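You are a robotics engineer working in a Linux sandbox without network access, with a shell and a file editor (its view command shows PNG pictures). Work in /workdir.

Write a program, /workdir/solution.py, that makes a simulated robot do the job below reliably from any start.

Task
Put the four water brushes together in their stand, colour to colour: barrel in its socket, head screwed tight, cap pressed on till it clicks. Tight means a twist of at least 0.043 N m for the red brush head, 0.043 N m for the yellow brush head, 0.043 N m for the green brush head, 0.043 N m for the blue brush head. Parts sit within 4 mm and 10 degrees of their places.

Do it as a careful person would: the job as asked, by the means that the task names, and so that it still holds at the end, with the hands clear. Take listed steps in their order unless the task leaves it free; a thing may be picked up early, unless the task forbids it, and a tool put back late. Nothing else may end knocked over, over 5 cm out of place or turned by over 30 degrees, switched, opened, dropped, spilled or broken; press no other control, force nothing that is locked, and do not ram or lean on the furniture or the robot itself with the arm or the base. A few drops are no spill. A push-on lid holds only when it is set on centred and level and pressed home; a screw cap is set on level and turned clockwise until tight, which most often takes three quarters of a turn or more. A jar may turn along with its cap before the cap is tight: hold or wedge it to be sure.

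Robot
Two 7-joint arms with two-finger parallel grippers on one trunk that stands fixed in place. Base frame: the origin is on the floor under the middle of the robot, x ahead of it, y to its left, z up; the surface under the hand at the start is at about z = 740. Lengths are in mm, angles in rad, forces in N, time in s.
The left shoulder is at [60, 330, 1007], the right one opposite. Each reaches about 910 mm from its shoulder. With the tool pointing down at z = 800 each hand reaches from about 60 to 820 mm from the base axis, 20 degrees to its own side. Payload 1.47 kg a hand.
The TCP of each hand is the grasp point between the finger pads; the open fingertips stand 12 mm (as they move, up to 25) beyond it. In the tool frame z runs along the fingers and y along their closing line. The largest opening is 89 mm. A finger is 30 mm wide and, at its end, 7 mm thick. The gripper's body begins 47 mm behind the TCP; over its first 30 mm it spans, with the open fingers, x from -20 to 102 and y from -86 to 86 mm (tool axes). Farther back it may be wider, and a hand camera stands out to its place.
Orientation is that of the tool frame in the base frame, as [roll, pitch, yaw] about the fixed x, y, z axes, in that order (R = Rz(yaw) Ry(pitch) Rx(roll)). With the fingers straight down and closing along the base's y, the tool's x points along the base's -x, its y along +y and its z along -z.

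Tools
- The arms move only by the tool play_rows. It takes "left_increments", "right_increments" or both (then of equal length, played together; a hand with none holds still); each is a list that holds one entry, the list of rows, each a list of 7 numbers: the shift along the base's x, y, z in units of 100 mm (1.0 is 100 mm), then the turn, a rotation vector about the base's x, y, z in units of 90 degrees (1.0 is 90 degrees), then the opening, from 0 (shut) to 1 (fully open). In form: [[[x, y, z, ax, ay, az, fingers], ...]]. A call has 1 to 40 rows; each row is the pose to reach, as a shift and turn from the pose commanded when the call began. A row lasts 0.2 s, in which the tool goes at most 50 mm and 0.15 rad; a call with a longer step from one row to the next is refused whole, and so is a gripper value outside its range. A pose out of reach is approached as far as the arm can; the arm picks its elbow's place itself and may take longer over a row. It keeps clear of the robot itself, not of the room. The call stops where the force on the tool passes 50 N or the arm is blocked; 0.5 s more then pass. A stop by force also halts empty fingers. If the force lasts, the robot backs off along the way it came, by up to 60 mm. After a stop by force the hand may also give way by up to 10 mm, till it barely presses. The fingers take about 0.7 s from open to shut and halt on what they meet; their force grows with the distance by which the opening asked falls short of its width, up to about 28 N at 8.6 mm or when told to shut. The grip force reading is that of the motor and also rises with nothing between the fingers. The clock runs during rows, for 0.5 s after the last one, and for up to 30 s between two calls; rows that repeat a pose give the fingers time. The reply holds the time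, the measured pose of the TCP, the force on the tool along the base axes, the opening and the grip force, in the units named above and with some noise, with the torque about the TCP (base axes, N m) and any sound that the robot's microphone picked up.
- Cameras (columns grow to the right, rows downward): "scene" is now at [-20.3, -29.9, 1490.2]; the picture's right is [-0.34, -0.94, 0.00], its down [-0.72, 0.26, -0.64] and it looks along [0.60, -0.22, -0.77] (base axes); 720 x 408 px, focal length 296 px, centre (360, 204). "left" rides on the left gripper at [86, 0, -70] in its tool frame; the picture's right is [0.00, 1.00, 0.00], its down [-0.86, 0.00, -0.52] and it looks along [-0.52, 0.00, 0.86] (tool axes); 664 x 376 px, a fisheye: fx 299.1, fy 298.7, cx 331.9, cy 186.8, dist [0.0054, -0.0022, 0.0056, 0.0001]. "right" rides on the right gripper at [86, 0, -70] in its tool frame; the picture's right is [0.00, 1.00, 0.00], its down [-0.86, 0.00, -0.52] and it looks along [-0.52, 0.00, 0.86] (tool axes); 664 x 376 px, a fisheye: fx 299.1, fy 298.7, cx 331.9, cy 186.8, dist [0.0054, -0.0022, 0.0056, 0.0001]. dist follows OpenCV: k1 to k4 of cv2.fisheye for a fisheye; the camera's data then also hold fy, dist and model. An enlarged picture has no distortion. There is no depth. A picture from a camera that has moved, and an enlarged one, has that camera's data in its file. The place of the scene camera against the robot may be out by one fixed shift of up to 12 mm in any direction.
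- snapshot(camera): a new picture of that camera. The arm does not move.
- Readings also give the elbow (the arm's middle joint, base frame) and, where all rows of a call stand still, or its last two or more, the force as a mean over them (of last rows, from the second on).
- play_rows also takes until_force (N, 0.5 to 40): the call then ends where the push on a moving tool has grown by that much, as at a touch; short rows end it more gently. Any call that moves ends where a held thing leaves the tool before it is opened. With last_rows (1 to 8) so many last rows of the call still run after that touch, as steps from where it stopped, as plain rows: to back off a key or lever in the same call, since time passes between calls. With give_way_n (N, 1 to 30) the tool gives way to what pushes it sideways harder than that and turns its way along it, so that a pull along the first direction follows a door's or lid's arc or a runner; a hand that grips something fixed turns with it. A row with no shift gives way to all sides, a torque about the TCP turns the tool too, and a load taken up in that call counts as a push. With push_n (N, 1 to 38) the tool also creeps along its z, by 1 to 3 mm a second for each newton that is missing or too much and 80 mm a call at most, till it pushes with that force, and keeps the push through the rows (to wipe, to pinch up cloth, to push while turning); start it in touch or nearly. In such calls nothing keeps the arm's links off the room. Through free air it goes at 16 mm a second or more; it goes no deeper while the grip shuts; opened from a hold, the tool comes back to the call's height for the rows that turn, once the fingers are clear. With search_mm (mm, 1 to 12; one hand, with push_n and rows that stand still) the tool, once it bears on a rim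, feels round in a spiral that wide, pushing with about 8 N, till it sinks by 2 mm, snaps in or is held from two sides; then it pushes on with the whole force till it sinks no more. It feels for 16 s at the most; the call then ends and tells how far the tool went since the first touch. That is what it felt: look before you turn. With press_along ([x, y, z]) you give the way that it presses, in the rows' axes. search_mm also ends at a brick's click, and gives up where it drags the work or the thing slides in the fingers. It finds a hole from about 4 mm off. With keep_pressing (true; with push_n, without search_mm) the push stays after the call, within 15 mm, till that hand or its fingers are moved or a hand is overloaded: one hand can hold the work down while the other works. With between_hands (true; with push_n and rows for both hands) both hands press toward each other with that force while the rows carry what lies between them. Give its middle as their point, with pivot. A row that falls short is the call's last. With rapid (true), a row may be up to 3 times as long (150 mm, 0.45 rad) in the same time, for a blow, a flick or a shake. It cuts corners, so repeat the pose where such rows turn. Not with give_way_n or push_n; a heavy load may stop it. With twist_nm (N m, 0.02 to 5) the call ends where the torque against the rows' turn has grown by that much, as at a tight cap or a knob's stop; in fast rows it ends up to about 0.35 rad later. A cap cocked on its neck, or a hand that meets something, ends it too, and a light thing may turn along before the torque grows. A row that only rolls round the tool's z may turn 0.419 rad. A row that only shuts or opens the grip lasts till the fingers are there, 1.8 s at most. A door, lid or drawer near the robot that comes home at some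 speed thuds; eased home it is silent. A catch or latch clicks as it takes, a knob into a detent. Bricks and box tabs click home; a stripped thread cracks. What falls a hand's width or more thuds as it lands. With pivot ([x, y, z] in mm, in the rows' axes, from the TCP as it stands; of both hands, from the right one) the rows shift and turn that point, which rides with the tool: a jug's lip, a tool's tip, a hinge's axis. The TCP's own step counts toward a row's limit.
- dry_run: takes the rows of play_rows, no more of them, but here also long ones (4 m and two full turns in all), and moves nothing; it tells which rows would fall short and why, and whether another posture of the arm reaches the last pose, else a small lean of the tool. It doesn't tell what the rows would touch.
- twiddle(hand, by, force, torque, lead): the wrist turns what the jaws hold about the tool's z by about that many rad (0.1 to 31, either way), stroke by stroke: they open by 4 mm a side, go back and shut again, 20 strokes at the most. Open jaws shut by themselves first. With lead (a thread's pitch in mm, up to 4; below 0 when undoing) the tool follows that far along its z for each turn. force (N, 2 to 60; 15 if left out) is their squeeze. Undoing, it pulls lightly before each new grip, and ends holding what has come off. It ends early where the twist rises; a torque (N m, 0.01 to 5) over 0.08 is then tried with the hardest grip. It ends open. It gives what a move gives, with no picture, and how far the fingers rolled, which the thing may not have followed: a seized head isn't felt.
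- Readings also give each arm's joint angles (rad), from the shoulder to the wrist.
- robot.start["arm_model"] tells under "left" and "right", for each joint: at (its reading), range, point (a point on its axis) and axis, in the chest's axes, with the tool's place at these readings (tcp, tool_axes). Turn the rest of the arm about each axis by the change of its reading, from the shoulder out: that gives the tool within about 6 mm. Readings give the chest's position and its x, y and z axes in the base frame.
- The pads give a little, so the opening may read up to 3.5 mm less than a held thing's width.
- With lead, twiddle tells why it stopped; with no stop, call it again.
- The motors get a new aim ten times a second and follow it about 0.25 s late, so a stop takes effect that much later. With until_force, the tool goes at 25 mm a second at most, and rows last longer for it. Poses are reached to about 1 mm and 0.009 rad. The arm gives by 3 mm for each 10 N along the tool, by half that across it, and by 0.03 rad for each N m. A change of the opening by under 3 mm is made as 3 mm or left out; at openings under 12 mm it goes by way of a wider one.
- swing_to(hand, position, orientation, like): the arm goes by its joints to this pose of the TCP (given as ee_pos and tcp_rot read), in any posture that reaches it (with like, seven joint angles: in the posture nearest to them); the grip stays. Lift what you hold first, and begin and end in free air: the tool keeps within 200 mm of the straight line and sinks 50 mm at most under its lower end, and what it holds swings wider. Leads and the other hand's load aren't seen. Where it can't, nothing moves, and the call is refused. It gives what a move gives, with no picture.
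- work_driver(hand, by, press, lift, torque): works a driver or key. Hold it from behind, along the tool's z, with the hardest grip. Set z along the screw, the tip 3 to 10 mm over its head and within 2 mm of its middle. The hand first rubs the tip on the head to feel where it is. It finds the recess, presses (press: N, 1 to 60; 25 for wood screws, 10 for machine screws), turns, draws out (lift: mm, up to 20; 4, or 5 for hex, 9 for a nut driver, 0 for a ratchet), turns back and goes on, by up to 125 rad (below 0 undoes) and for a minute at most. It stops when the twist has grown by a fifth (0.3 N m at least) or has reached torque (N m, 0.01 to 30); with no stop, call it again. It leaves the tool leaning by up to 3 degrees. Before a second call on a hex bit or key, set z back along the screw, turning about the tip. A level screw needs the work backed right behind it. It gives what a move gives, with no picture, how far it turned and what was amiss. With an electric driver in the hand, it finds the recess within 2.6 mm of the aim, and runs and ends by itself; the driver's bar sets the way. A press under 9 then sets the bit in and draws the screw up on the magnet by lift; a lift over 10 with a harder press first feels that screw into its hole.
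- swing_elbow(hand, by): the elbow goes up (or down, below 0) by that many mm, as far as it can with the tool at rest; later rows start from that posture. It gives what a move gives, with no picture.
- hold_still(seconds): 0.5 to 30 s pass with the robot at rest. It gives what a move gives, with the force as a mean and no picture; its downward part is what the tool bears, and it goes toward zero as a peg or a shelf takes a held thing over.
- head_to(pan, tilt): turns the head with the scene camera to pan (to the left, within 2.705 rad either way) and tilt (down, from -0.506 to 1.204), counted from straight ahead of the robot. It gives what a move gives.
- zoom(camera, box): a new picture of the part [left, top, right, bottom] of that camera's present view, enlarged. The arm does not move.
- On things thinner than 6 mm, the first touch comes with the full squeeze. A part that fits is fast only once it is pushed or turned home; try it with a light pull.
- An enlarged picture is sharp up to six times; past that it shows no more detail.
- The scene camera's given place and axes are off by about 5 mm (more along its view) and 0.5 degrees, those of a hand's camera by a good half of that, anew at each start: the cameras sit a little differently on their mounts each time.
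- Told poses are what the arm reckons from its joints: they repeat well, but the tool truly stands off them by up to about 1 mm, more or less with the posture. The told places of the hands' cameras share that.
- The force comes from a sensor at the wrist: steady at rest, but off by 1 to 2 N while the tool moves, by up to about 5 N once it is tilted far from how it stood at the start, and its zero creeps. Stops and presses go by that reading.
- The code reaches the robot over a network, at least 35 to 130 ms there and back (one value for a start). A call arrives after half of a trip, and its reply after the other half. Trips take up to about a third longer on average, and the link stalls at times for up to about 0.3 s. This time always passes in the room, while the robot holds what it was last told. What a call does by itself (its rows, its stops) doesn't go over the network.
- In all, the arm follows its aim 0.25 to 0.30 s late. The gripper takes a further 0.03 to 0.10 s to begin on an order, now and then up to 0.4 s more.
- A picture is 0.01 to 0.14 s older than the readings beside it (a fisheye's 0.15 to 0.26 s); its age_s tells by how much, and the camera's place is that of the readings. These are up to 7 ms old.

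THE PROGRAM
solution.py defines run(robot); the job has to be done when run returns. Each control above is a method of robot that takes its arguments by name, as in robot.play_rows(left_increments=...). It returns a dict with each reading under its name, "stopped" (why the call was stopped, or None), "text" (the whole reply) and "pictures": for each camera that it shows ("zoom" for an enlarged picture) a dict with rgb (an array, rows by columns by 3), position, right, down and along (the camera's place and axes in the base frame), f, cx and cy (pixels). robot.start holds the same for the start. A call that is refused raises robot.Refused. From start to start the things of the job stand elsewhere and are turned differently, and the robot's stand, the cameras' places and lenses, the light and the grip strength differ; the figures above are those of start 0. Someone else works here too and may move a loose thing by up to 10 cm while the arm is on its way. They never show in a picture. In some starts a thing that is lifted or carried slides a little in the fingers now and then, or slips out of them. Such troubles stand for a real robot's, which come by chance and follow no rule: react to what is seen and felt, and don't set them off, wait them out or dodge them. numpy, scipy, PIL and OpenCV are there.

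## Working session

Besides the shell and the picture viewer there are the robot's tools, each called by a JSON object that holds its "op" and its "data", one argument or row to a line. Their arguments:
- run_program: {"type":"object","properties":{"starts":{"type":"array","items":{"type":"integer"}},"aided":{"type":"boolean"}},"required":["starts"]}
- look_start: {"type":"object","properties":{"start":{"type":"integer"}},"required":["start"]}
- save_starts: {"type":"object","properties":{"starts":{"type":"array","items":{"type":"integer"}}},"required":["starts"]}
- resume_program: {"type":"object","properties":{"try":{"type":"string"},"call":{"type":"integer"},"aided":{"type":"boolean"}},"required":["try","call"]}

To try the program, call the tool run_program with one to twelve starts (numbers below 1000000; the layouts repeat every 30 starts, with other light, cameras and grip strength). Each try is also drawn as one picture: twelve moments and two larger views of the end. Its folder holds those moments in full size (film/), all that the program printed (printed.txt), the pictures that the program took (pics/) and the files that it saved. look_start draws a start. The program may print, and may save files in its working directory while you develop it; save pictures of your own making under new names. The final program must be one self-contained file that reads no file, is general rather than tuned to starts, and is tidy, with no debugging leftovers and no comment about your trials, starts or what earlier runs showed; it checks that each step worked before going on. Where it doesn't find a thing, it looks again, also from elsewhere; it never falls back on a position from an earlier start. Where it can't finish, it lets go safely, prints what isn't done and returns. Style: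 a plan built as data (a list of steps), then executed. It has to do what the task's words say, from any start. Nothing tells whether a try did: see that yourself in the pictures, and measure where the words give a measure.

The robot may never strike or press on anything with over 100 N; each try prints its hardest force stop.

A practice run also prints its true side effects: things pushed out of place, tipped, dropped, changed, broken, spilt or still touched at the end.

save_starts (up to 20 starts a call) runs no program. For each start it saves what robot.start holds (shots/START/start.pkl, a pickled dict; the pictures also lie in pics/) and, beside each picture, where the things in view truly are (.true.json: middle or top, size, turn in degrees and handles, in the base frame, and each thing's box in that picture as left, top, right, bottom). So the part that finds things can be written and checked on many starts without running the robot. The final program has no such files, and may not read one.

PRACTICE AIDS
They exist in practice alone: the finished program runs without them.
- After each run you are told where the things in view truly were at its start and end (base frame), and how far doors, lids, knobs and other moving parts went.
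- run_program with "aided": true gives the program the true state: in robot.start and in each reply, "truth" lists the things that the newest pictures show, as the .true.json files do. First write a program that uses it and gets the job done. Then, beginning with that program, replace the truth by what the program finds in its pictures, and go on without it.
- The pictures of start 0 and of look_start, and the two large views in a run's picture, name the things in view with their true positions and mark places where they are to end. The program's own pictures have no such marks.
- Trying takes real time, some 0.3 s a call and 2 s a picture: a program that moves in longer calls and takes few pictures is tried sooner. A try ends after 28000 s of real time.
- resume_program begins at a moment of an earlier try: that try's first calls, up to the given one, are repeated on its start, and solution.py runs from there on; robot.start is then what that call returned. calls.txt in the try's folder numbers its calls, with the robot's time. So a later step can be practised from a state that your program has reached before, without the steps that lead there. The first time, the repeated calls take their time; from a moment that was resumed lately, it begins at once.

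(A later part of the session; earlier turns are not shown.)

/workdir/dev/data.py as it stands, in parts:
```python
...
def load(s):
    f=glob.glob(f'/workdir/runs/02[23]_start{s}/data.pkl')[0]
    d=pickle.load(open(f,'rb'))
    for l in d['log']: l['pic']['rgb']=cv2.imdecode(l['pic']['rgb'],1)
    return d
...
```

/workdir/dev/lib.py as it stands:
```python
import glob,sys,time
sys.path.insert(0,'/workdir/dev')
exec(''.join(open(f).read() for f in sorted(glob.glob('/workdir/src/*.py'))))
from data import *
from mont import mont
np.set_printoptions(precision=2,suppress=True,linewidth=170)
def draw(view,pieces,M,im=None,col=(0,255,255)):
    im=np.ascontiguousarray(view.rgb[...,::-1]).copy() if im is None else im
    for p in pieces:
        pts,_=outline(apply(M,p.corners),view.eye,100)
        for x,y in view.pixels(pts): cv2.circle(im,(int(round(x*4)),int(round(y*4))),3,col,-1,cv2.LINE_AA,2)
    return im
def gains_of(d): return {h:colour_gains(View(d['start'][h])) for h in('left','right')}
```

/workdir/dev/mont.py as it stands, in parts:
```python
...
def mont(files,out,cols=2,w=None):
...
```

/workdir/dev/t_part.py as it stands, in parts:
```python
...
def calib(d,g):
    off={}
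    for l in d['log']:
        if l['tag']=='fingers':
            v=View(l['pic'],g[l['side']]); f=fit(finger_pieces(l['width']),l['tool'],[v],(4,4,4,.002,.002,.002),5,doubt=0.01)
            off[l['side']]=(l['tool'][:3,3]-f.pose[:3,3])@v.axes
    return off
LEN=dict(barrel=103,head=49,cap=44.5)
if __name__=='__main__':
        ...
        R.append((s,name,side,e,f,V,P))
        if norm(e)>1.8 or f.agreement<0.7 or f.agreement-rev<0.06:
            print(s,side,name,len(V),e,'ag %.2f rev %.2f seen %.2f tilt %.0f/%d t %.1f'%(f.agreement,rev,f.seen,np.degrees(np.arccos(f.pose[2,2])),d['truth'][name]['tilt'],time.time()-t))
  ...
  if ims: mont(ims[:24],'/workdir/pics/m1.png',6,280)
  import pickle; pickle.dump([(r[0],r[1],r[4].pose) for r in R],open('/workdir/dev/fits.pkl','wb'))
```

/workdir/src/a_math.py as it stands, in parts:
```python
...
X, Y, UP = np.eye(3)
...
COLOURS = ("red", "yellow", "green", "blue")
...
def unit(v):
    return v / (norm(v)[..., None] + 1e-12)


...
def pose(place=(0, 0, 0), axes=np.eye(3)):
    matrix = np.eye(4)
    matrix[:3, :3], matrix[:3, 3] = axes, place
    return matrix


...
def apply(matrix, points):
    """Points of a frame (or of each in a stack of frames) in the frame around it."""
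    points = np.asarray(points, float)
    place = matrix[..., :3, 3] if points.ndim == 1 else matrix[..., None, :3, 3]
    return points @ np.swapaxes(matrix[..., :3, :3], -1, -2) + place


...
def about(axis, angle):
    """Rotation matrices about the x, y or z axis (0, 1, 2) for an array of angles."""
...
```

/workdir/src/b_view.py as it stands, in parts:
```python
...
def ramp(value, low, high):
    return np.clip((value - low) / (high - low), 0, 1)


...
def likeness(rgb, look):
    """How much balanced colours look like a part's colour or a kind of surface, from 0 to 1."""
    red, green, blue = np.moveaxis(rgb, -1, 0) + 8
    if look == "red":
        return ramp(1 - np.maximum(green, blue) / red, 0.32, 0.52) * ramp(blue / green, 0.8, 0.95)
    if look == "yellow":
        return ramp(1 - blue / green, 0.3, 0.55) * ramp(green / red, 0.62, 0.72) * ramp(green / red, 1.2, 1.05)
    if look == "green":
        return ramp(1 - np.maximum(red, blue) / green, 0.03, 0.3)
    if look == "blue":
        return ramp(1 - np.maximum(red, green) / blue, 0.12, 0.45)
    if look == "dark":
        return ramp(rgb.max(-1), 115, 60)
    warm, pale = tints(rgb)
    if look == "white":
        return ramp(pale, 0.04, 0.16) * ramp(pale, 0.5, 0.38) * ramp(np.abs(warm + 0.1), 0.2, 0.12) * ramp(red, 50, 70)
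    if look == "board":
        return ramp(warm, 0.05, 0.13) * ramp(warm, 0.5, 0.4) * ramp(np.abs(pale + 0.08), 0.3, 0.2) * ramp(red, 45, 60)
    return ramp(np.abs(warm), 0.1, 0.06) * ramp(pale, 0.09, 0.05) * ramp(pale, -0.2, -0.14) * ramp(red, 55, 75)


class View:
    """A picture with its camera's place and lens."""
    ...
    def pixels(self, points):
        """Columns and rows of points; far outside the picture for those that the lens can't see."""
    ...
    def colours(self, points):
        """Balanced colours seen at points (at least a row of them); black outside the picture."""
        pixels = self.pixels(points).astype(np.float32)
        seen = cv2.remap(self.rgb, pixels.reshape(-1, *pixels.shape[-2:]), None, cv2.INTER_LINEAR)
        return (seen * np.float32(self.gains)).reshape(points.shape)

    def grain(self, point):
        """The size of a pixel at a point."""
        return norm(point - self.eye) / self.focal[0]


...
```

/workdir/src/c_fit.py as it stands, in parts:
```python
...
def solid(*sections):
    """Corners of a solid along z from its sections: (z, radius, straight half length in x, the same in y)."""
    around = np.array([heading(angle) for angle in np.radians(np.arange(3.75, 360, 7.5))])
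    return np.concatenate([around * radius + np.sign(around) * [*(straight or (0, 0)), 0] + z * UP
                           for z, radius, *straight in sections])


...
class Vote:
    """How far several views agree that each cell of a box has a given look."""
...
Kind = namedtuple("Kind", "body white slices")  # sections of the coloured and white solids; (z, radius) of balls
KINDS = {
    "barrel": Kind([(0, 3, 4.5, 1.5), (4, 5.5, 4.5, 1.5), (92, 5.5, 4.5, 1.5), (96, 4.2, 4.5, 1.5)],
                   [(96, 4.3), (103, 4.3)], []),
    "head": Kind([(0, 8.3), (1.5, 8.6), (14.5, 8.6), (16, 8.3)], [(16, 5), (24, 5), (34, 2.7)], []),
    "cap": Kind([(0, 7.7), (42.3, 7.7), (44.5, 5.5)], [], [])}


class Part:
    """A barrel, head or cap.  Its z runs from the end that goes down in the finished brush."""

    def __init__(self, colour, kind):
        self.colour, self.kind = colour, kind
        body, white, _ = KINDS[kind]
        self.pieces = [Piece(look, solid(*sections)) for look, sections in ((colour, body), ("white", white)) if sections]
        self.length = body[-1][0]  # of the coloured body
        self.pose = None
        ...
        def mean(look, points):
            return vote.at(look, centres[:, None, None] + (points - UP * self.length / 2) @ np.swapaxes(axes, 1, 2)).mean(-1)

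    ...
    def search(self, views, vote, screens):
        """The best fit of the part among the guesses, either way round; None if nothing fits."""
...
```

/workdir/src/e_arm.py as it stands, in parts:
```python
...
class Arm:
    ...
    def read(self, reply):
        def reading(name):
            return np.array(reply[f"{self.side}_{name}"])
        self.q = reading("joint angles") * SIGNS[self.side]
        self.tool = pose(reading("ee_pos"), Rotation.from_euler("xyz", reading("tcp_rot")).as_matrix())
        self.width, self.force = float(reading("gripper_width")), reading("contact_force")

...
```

View /workdir/pics/m1.png

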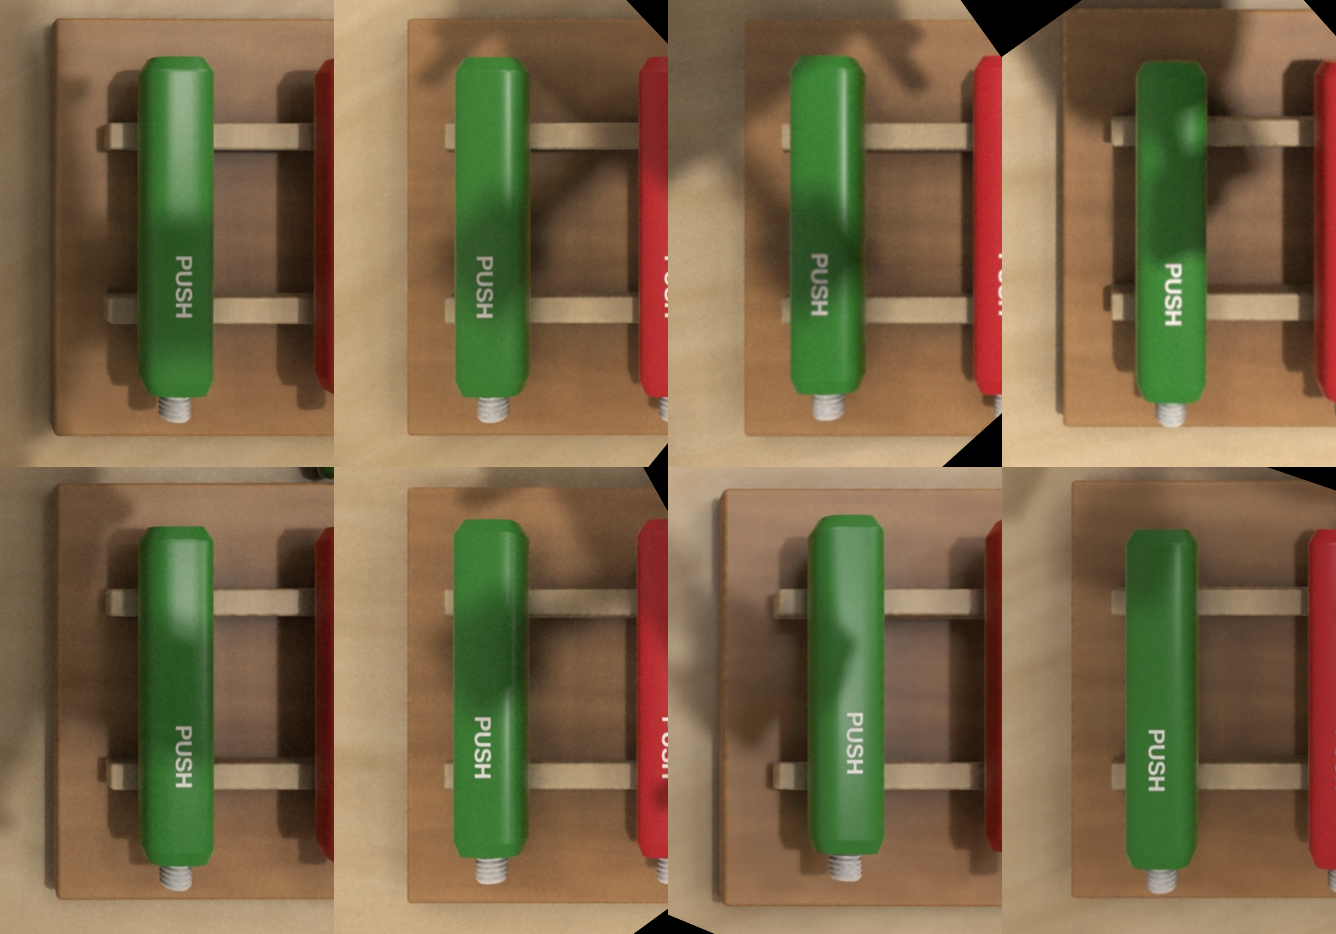

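```bash
cd /workdir; python3 - <<'EOF'
p='src/c_fit.py'; s=open(p).read()
a=s.index('KINDS = {'); b=s.index('class Part')
s=s[:a]+'''KINDS = {
    "barrel": Kind([(0, 3.5, 3.9, 0.8), (4, 6, 3.9, 0.8), (92, 6, 3.9, 0.8), (96, 4.4, 3.9, 0.8)],
                   [(96, 3.9), (102.7, 3.9)], []),
    "head": Kind([(0, 8.3), (2, 8.75), (14.2, 8.75), (15.8, 8.2)], [(15.8, 4.95), (24, 4.95), (33.8, 2.7)], []),
    "cap": Kind([(0, 7.3), (41.9, 7.3), (43.8, 4.8)], [], [])}


'''+s[b:]
open(p,'w').write(s)
EOF
cd dev; sed -i 's/cap=44.5/cap=44/; s/if norm(e)>1.8 or f.agreement<0.7 or f.agreement-rev<0.06/if norm(e)>4 or f.agreement<0.7 or f.agreement-rev<0.07/' t_part.py; python3 t_part.py
```

```text
0 right red brush head 2 [ 0.99  0.61 -0.88] ag 0.61 rev 0.32 seen 0.79 tilt 91/93 t 0.2
0 right yellow brush cap 2 [0.68 0.22 0.42] ag 0.94 rev 0.90 seen 1.00 tilt 91/90 t 0.2
0 right green brush cap 2 [0.94 1.46 0.29] ag 0.93 rev 0.89 seen 1.00 tilt 90/90 t 0.2
0 right red brush cap 2 [ 0.5  -0.29 -0.07] ag 0.52 rev 0.48 seen 1.00 tilt 91/90 t 0.1
   0 right 9 mean [ 0.63  0.66 -0.39] sd [0.59 0.68 1.06] off [ 1.12 -1.49  2.55]
4 right red brush head 2 [-0.03 -0.5  -0.11] ag 0.66 rev 0.32 seen 0.82 tilt 92/93 t 0.2
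4 right green brush cap 2 [ 0.75 -0.6  -2.04] ag 0.89 rev 0.82 seen 1.00 tilt 90/90 t 0.2
   4 left 1 mean [ 0.3  -0.4   0.95] sd [0. 0. 0.] off [-0.83  1.17  4.81]
   4 right 8 mean [ 0.35 -0.31 -0.86] sd [0.39 0.34 0.63] off [2.17 0.41 4.54]
8 right green brush cap 2 [-1.94 -0.6  -2.43] ag 0.93 rev 0.87 seen 1.00 tilt 89/90 t 0.3
8 right green brush barrel 2 [-2.3  -0.35 -4.74] ag 0.87 rev 0.77 seen 0.91 tilt 90/90 t 0.4
8 right blue brush cap 2 [-1.5  -1.09 -4.61] ag 0.92 rev 0.82 seen 1.00 tilt 89/90 t 0.1
   8 left 1 mean [ 0.9  -0.24 -0.85] sd [0. 0. 0.] off [ 0.62 -2.25  8.71]
   8 right 8 mean [-1.91 -0.95 -3.04] sd [0.38 0.63 1.07] off [-1.04 -0.31  0.79]
9 right red brush cap 2 [-0.56 -1.14 -0.78] ag 0.57 rev 0.52 seen 1.00 tilt 90/90 t 0.2
   9 left 2 mean [-0.86  1.31 -0.22] sd [0.26 0.06 0.84] off [-1.49  0.27  3.71]
   9 right 7 mean [-0.54  0.15 -1.49] sd [0.45 0.6  0.98] off [ 0.49  2.18 -5.02]
12 left red brush head 2 [-1.16 -0.11  2.44] ag 0.53 rev 0.31 seen 0.80 tilt 116/118 t 0.2
12 right red brush cap 2 [-0.38  0.09 -1.3 ] ag 0.65 rev 0.60 seen 1.00 tilt 91/90 t 0.2
12 right blue brush cap 2 [ 0.34 -0.81  0.  ] ag 0.85 rev 0.80 seen 1.00 tilt 89/90 t 0.2
   12 left 1 mean [-1.16 -0.11  2.44] sd [0. 0. 0.] off [-1.25  3.65 -1.01]
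   12 right 8 mean [ 0.02 -0.21 -0.64] sd [0.31 0.47 1.19] off [-0.62  4.56  0.53]
16 right red brush cap 2 [-1.03 -0.45 -2.99] ag 0.67 rev 0.66 seen 1.00 tilt 90/90 t 0.2
16 right yellow brush cap 2 [-3.11 -0.47 -5.25] ag 0.89 rev 0.76 seen 1.00 tilt 91/90 t 0.1
16 right green brush cap 2 [-0.96  0.72 -1.05] ag 0.89 rev 0.85 seen 1.00 tilt 89/90 t 0.2
16 right blue brush cap 2 [-4.28 -1.45  3.06] ag 0.56 rev 0.55 seen 1.00 tilt 91/90 t 0.2
   16 right 9 mean [-1.73 -0.44 -2.01] sd [1.12 0.63 2.15] off [ 0.71  4.05 -1.6 ]
18 right blue brush cap 1 [ 0.66  0.08 -6.12] ag 0.96 rev 0.89 seen 1.00 tilt 93/90 t 0.2
18 right red brush cap 2 [-0.   -0.14 -2.04] ag 0.64 rev 0.58 seen 1.00 tilt 76/76 t 0.2
   18 right 9 mean [-0.34 -0.27 -1.4 ] sd [0.44 0.6  2.06] off [-1.64  1.15 -4.24]
20 left red brush head 2 [0.51 0.84 1.16] ag 0.69 rev 0.38 seen 0.82 tilt 91/93 t 0.2
20 right green brush cap 2 [-0.49 -0.21  0.96] ag 0.89 rev 0.83 seen 1.00 tilt 90/90 t 0.2
20 right red brush cap 2 [-0.16  0.63 -0.45] ag 0.63 rev 0.57 seen 1.00 tilt 90/90 t 0.1
20 right blue brush cap 2 [0.04 0.47 1.12] ag 0.88 rev 0.85 seen 1.00 tilt 77/77 t 0.2
   20 left 1 mean [0.51 0.84 1.16] sd [0. 0. 0.] off [-3.23 -1.18  4.59]
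   20 right 8 mean [-0.4  -0.21  0.69] sd [0.44 0.7  1.29] off [-1.87 -2.09  2.4 ]
26 right red brush head 2 [-0.62  0.03 -1.44] ag 0.70 rev 0.38 seen 0.82 tilt 92/93 t 0.2
26 right green brush cap 1 [-0.04 -1.51 -3.49] ag 0.96 rev 0.93 seen 1.00 tilt 87/90 t 0.3
26 right blue brush cap 2 [-0.66  1.07 -1.49] ag 0.87 rev 0.87 seen 1.00 tilt 83/90 t 0.2
   26 left 1 mean [-0.41 -0.73  0.82] sd [0. 0. 0.] off [-2.3   1.55  5.85]
   26 right 8 mean [-0.07 -0.39 -1.18] sd [0.39 0.84 1.31] off [ 1.47 -1.12 -1.92]
[-0.23 -0.21 -0.97] [0.98 0.77 1.75] 0.8166466469094972
```

View /workdir/pics/m1.png

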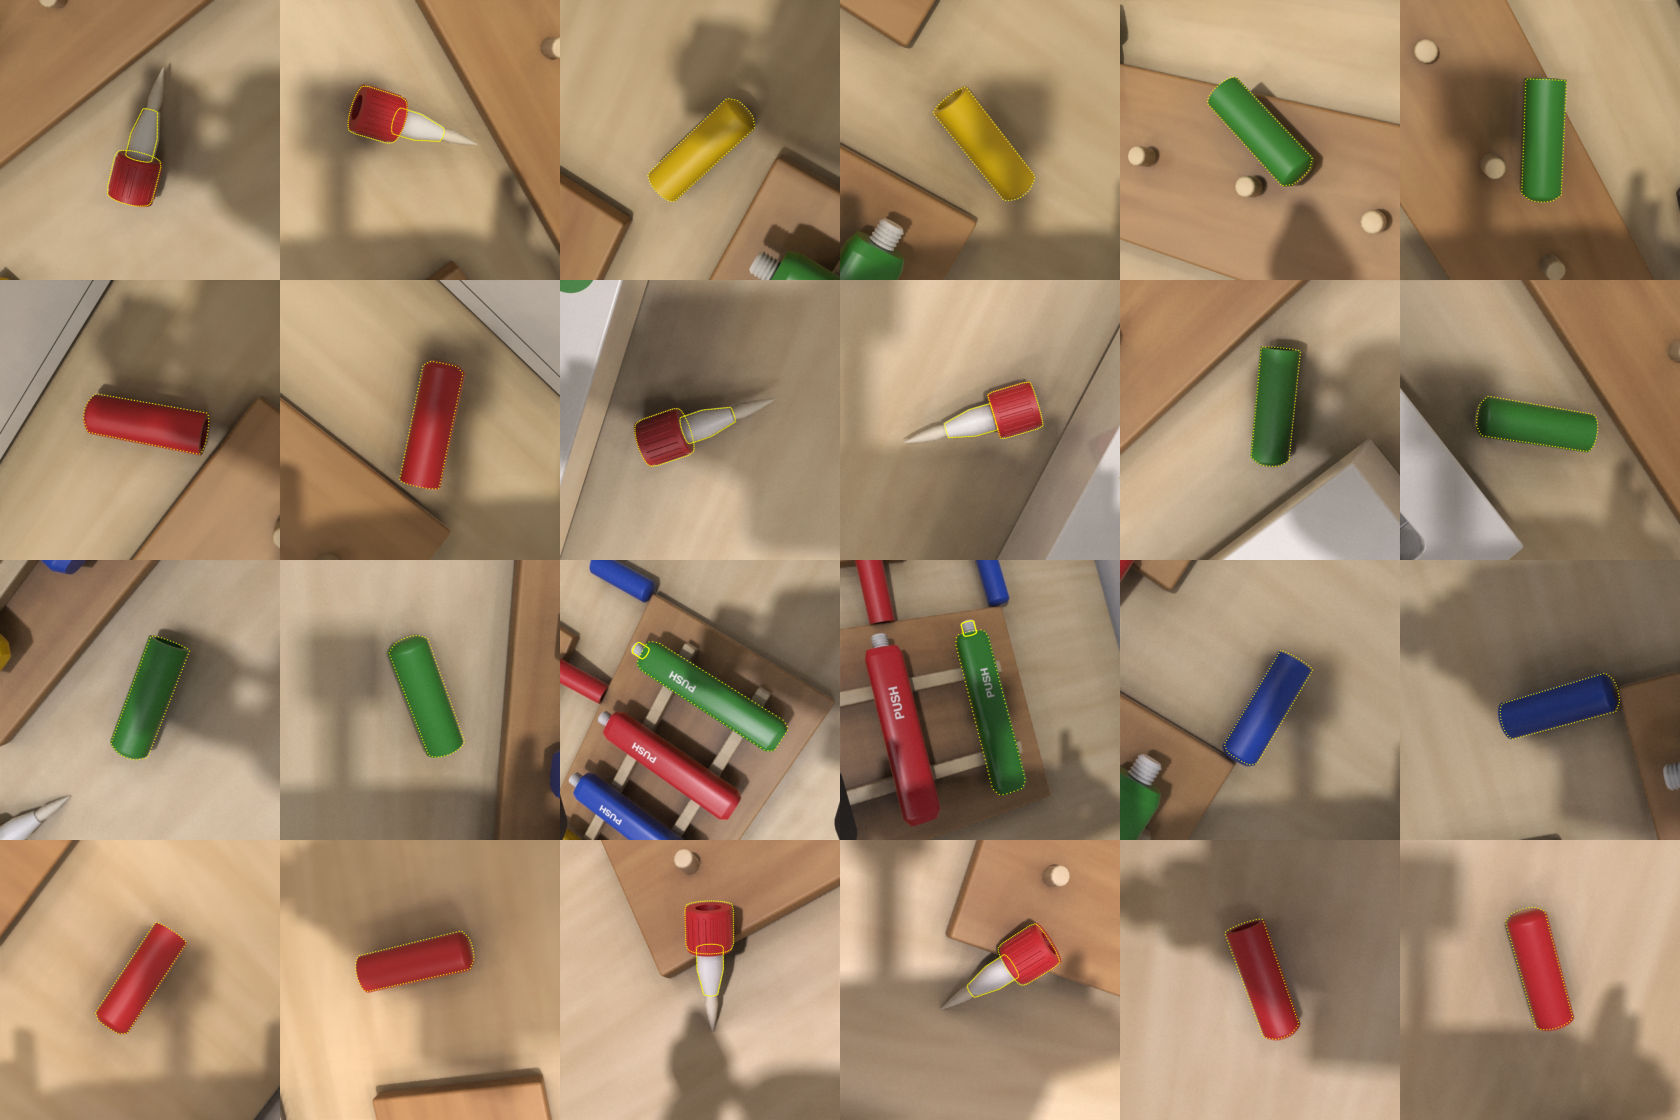

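```bash
cd /workdir/dev; cat > t_prof.py <<'EOF'
from t_part import *
import pickle
F={(s,n):M for s,n,M in pickle.load(open('fits.pkl','rb'))}
ims=[]
for s in (0,4,16,9):
    d=load(s); g=gains_of(d); off=calib(d,g)
    for c in COLOURS:
        n=c+' brush cap'; l=[l for l in d['log'] if l['tag']==n][0]; v=View(l['pic'],g[l['side']],off[l['side']])
        M=F[s,n]; a=M[:3,2]; m=apply(M,UP*22); b=unit(np.cross(a,m-v.eye))
        t=np.arange(-11,11,.055); P=m+np.linspace(-5,5,20)[:,None,None]*a+t[None,:,None]*b
        C=v.colours(P).mean(0); im=np.full((260,400,3),255,np.uint8)
        for k in range(-10,11): cv2.line(im,(int(200+k/.055),0),(int(200+k/.055),260),(230,230,230),1)
        for ch,col in enumerate([(0,0,255),(0,160,0),(255,0,0)]): cv2.polylines(im,[np.c_[np.arange(400),255-C[:400,ch]].astype(np.int32)],False,col,1)
        cv2.polylines(im,[np.c_[np.arange(400),255-250*likeness(C,c)[:400]].astype(np.int32)],False,(0,0,0),1)
        cv2.putText(im,f'{s} {c} {v.grain(m):.2f}',(150,20),0,.5,(0,0,0)); ims.append(im)
mont(ims,'/workdir/pics/m1.png',4)
EOF
python3 t_prof.py
```

```text
(no output)
```

View /workdir/pics/m1.png

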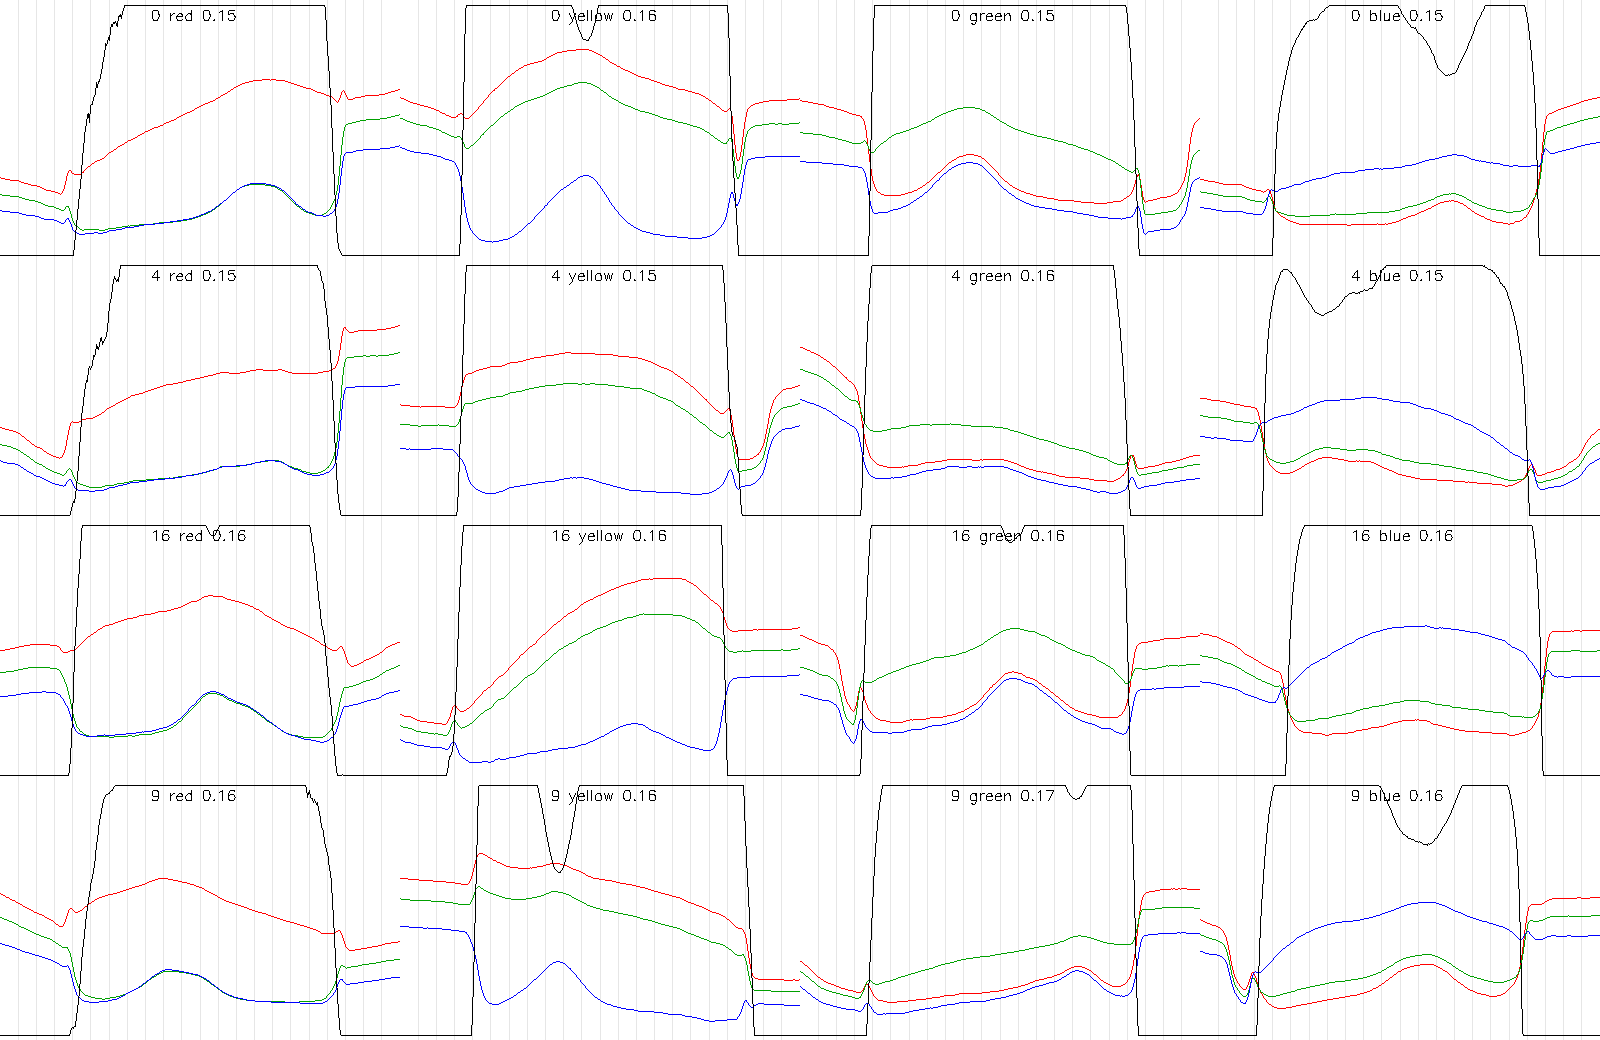

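```bash
cd /workdir; python3 - <<'EOF'
p='src/b_view.py'; s=open(p).read()
s=s.replace('''        return ramp(1 - np.maximum(green, blue) / red, 0.32, 0.52) * ramp(blue / green, 0.8, 0.95)''','''        return ramp(1 - (green + 1.5 * np.abs(green - blue)) / red, 0.1, 0.36)''')
open(p,'w').write(s)
EOF
cd dev; python3 t_part.py | grep -v '^   '; cat > t_flip.py <<'EOF'
from t_part import *
import pickle
F={(s,n):M for s,n,M in pickle.load(open('fits.pkl','rb'))}
ims=[]
for s in STARTS:
    d=load(s); g=gains_of(d); off=calib(d,g)
    for c in COLOURS:
        n=c+' brush cap'; V=[View(l['pic'],g[l['side']],off[l['side']]) for l in d['log'] if l['tag']==n]
        M=F[s,n]; P=Part(c,'cap'); out=[]
        for v in V:
            r=[]
            for S in (M,M@pose(UP*43.8,about(0,np.pi))):
                f=fit(P.pieces,S,[v],(1,1,1,.02,.02,.01),1.5)
                r.append(f.agreement)
            tilt=np.degrees(np.arcsin(unit(v.eye-apply(M,UP*22))@-M[:3,2]))
            E=M if tilt>0 else M@pose(UP*43.8,about(0,np.pi))
            E=fit(P.pieces,M,[v],(1,1,1,.02,.02,.01),1.5).pose@np.linalg.inv(M)@E
            inner=v.colours(apply(E,solid((0,1),(0,3))).reshape(1,-1,3)).max(-1)
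            body=v.colours(apply(E,solid((0,6.5))).reshape(1,-1,3)).max(-1)
            out.append('tilt %3.0f d %+.2f bore %.2f'%(tilt,r[0]-r[1],np.median(inner)/np.median(body)))
        print(s,c,' | '.join(out))
EOF
python3 t_flip.py
```

```text
0 right yellow brush cap 2 [0.68 0.22 0.42] ag 0.94 rev 0.90 seen 1.00 tilt 91/90 t 0.2
0 right green brush cap 2 [0.94 1.46 0.29] ag 0.93 rev 0.89 seen 1.00 tilt 90/90 t 0.2
4 right green brush cap 2 [ 0.75 -0.6  -2.04] ag 0.89 rev 0.82 seen 1.00 tilt 90/90 t 0.2
8 right green brush cap 2 [-1.94 -0.6  -2.43] ag 0.93 rev 0.87 seen 1.00 tilt 89/90 t 0.3
8 right green brush barrel 2 [-2.3  -0.35 -4.74] ag 0.87 rev 0.77 seen 0.91 tilt 90/90 t 0.4
8 right blue brush cap 2 [-1.5  -1.09 -4.61] ag 0.92 rev 0.82 seen 1.00 tilt 89/90 t 0.1
8 right red brush head 2 [-2.14 -0.08 -3.7 ] ag 0.88 rev 0.45 seen 0.79 tilt 92/93 t 0.2
9 right red brush cap 2 [-0.56 -1.03 -0.62] ag 0.96 rev 0.89 seen 1.00 tilt 90/90 t 0.2
12 right red brush cap 2 [-0.5   0.04 -0.33] ag 0.94 rev 0.88 seen 1.00 tilt 90/90 t 0.3
12 right blue brush cap 2 [ 0.34 -0.81  0.  ] ag 0.85 rev 0.80 seen 1.00 tilt 89/90 t 0.2
16 right yellow brush cap 2 [-3.11 -0.47 -5.25] ag 0.89 rev 0.76 seen 1.00 tilt 91/90 t 0.1
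16 right green brush cap 2 [-0.96  0.72 -1.05] ag 0.89 rev 0.85 seen 1.00 tilt 89/90 t 0.2
16 right blue brush cap 2 [-4.28 -1.45  3.06] ag 0.56 rev 0.55 seen 1.00 tilt 91/90 t 0.2
18 right blue brush cap 1 [ 0.66  0.08 -6.12] ag 0.96 rev 0.89 seen 1.00 tilt 93/90 t 0.2
20 right green brush cap 2 [-0.49 -0.21  0.96] ag 0.89 rev 0.83 seen 1.00 tilt 90/90 t 0.2
20 right blue brush cap 2 [0.04 0.47 1.12] ag 0.88 rev 0.85 seen 1.00 tilt 77/77 t 0.2
26 right green brush cap 1 [-0.04 -1.51 -3.49] ag 0.96 rev 0.93 seen 1.00 tilt 87/90 t 0.2
26 right blue brush cap 2 [-0.66  1.07 -1.49] ag 0.87 rev 0.87 seen 1.00 tilt 83/90 t 0.2
[-0.23 -0.18 -0.87] [0.98 0.77 1.75] 0.865978904348822
0 red tilt  17 d +0.11 bore 0.60 | tilt  -5 d +0.16 bore 1.01
0 yellow tilt -19 d +0.02 bore 1.09 | tilt  19 d +0.12 bore 0.84
0 green tilt -18 d +0.01 bore 0.75 | tilt   8 d +0.10 bore 1.30
0 blue tilt  20 d +0.07 bore 0.57 | tilt -15 d +0.10 bore 0.96
4 red tilt  -4 d +0.14 bore 1.01 | tilt  17 d +0.18 bore 0.58
4 yellow tilt -10 d +0.10 bore 1.11 | tilt  -4 d +0.09 bore 1.12
4 green tilt  10 d +0.09 bore 0.48 | tilt -19 d +0.00 bore 0.67
4 blue tilt  -0 d +0.11 bore 0.87 | tilt -12 d +0.10 bore 0.88
8 red tilt  -4 d +0.14 bore 0.97 | tilt  -8 d +0.14 bore 1.00
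8 yellow tilt -10 d +0.12 bore 0.92 | tilt  19 d +0.14 bore 0.52
8 green tilt  13 d +0.15 bore 0.42 | tilt -21 d +0.01 bore 0.76
8 blue tilt  -2 d +0.10 bore 1.08 | tilt -19 d +0.02 bore 0.79
9 red tilt  -4 d +0.13 bore 0.89 | tilt -19 d +0.00 bore 0.99
9 yellow tilt   5 d +0.15 bore 1.04 | tilt  15 d +0.17 bore 0.91
9 green tilt  -0 d +0.11 bore 0.89 | tilt  14 d +0.12 bore 0.60
9 blue tilt  17 d +0.08 bore 0.54 | tilt  -9 d +0.19 bore 0.87
12 red tilt  14 d +0.16 bore 0.61 | tilt -19 d +0.02 bore 0.92
12 yellow tilt  11 d +0.14 bore 0.89 | tilt  10 d +0.16 bore 0.94
12 green tilt  15 d +0.12 bore 0.48 | tilt -20 d +0.03 bore 0.97
12 blue tilt -20 d +0.01 bore 0.92 | tilt  11 d +0.11 bore 0.51
16 red tilt  -5 d +0.13 bore 0.99 | tilt  19 d +0.10 bore 0.63
16 yellow tilt   7 d +0.18 bore 1.07 | tilt   9 d +0.07 bore 0.93
16 green tilt  20 d +0.07 bore 0.43 | tilt -14 d +0.04 bore 0.93
16 blue tilt -10 d +0.05 bore 0.61 | tilt -14 d +0.06 bore 1.00
18 red tilt -13 d +0.11 bore 0.98 | tilt  -0 d +0.10 bore 1.08
18 yellow tilt  18 d +0.12 bore 0.70 | tilt  -9 d +0.06 bore 1.37
18 green tilt  -0 d +0.08 bore 0.85 | tilt -11 d +0.07 bore 0.80
18 blue tilt -15 d +0.08 bore 0.99
20 red tilt   6 d +0.15 bore 1.01 | tilt   7 d +0.17 bore 1.00
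20 yellow tilt  -8 d +0.12 bore 1.07 | tilt  -8 d +0.16 bore 1.01
20 green tilt  14 d +0.05 bore 0.51 | tilt  -2 d +0.11 bore 0.99
20 blue tilt -14 d +0.09 bore 0.81 | tilt -24 d -0.00 bore 0.81
26 red tilt   4 d +0.13 bore 0.92 | tilt   9 d +0.16 bore 0.77
26 yellow tilt -18 d +0.06 bore 0.96 | tilt  19 d +0.15 bore 0.87
26 green tilt -23 d +0.06 bore 0.56
26 blue tilt  12 d +0.04 bore 1.00 | tilt -26 d +0.08 bore 0.67
```

```bash
cd /workdir/dev; cat > t_ov.py <<'EOF'
from t_part import *
ims=[]
for s,names in((16,['blue brush cap','yellow brush cap']),(26,['blue brush cap']),(20,['blue brush cap'])):
    d=load(s); g=gains_of(d); off=calib(d,g)
    for name in names:
        c=np.array(d['truth'][name]['centre'])
        P=Part(name.split()[0],name.split()[2])
        VV=[View(l['pic'],g[l['side']],off[l['side']]) for l in d['log'] if l['tag']==name]
        vote=Vote(VV,[c[0]-64,c[1]-64,742],[c[0]+64,c[1]+64,790],2.5)
        f=P.search(VV,vote,[]); print(s,name,c,[(round(x.agreement,2),x.pose[:3,2],apply(x.pose,UP*22)-c) for x in P.fits[:2]])
        for v in VV:
            print('   ',v.eye-c,v.axes[:,0],[l['q'] for l in d['log'] if l['tag']==name][VV.index(v)])
            im=draw(v,P.pieces,f.pose); x,y=v.pixels(c).astype(int); h=210
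            ims.append(cv2.resize(im[max(0,y-h):y+h,max(0,x-h):x+h],(420,420)))
mont(ims,'/workdir/pics/m1.png',4)
EOF
python3 t_ov.py
```

```text
16 blue brush cap [ 708. -552.  748.] [(np.float64(0.51), array([-0.84,  0.55, -0.  ]), array([-4.77, -1.07,  4.74])), (np.float64(0.49), array([ 0.84, -0.55,  0.  ]), array([-2.43, -2.69,  3.82]))]
    [ -7.    65.48 199.51] [ 0.46 -0.84  0.3 ] [-0.43  0.48  0.11  1.95  0.21  0.24 -1.1 ]
    [-70.48  -9.47 198.71] [-0.89  0.36 -0.29] [-0.21  0.61  0.02  1.61 -0.61  0.79  2.22]
16 yellow brush cap [ 693. -515.  748.] [(np.float64(0.88), array([ 0.94, -0.33, -0.03]), array([-3.05, -0.53, -6.05])), (np.float64(0.76), array([-0.94,  0.33,  0.03]), array([-3.77, -0.25, -5.85]))]
    [-42.93 -51.92 196.91] [-0.94  0.31 -0.12] [-0.28  0.64  0.09  1.49 -0.35  0.95  1.9 ]
    [ -9.2   68.83 198.91] [ 0.5  -0.81  0.31] [-0.47  0.41  0.2   2.06  0.12  0.19 -1.03]
26 blue brush cap [ 741. -274.  748.] [(np.float64(0.84), array([-0.16,  0.98,  0.14]), array([-0.78,  1.04, -0.54])), (np.float64(0.84), array([ 0.14, -0.99,  0.05]), array([-0.61,  0.32, -0.94]))]
    [-21.75 -70.05 197.88] [-0.99 -0.04 -0.11] [ 0.1   0.73  0.07  1.34 -0.33  1.01  1.86]
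    [-30.73  65.61 197.93] [0.99 0.12 0.12] [-0.07  0.73  0.12  1.35  0.18  0.98 -1.78]
20 blue brush cap [ 738. -271.  752.] [(np.float64(0.83), array([ 0.96, -0.15, -0.23]), array([1.3 , 0.31, 1.95])), (np.float64(0.85), array([-0.96,  0.15,  0.23]), array([-0.04,  0.48,  1.68]))]
    [-16.28 -68.34 195.52] [-0.65 -0.7  -0.31] [ 0.24  0.46 -0.16  1.97 -0.12  0.23  1.03]
    [-30.32  65.05 193.98] [ 0.76 -0.58  0.3 ] [ 0.05  0.46  0.06  1.96  0.29  0.24 -1.15]
```

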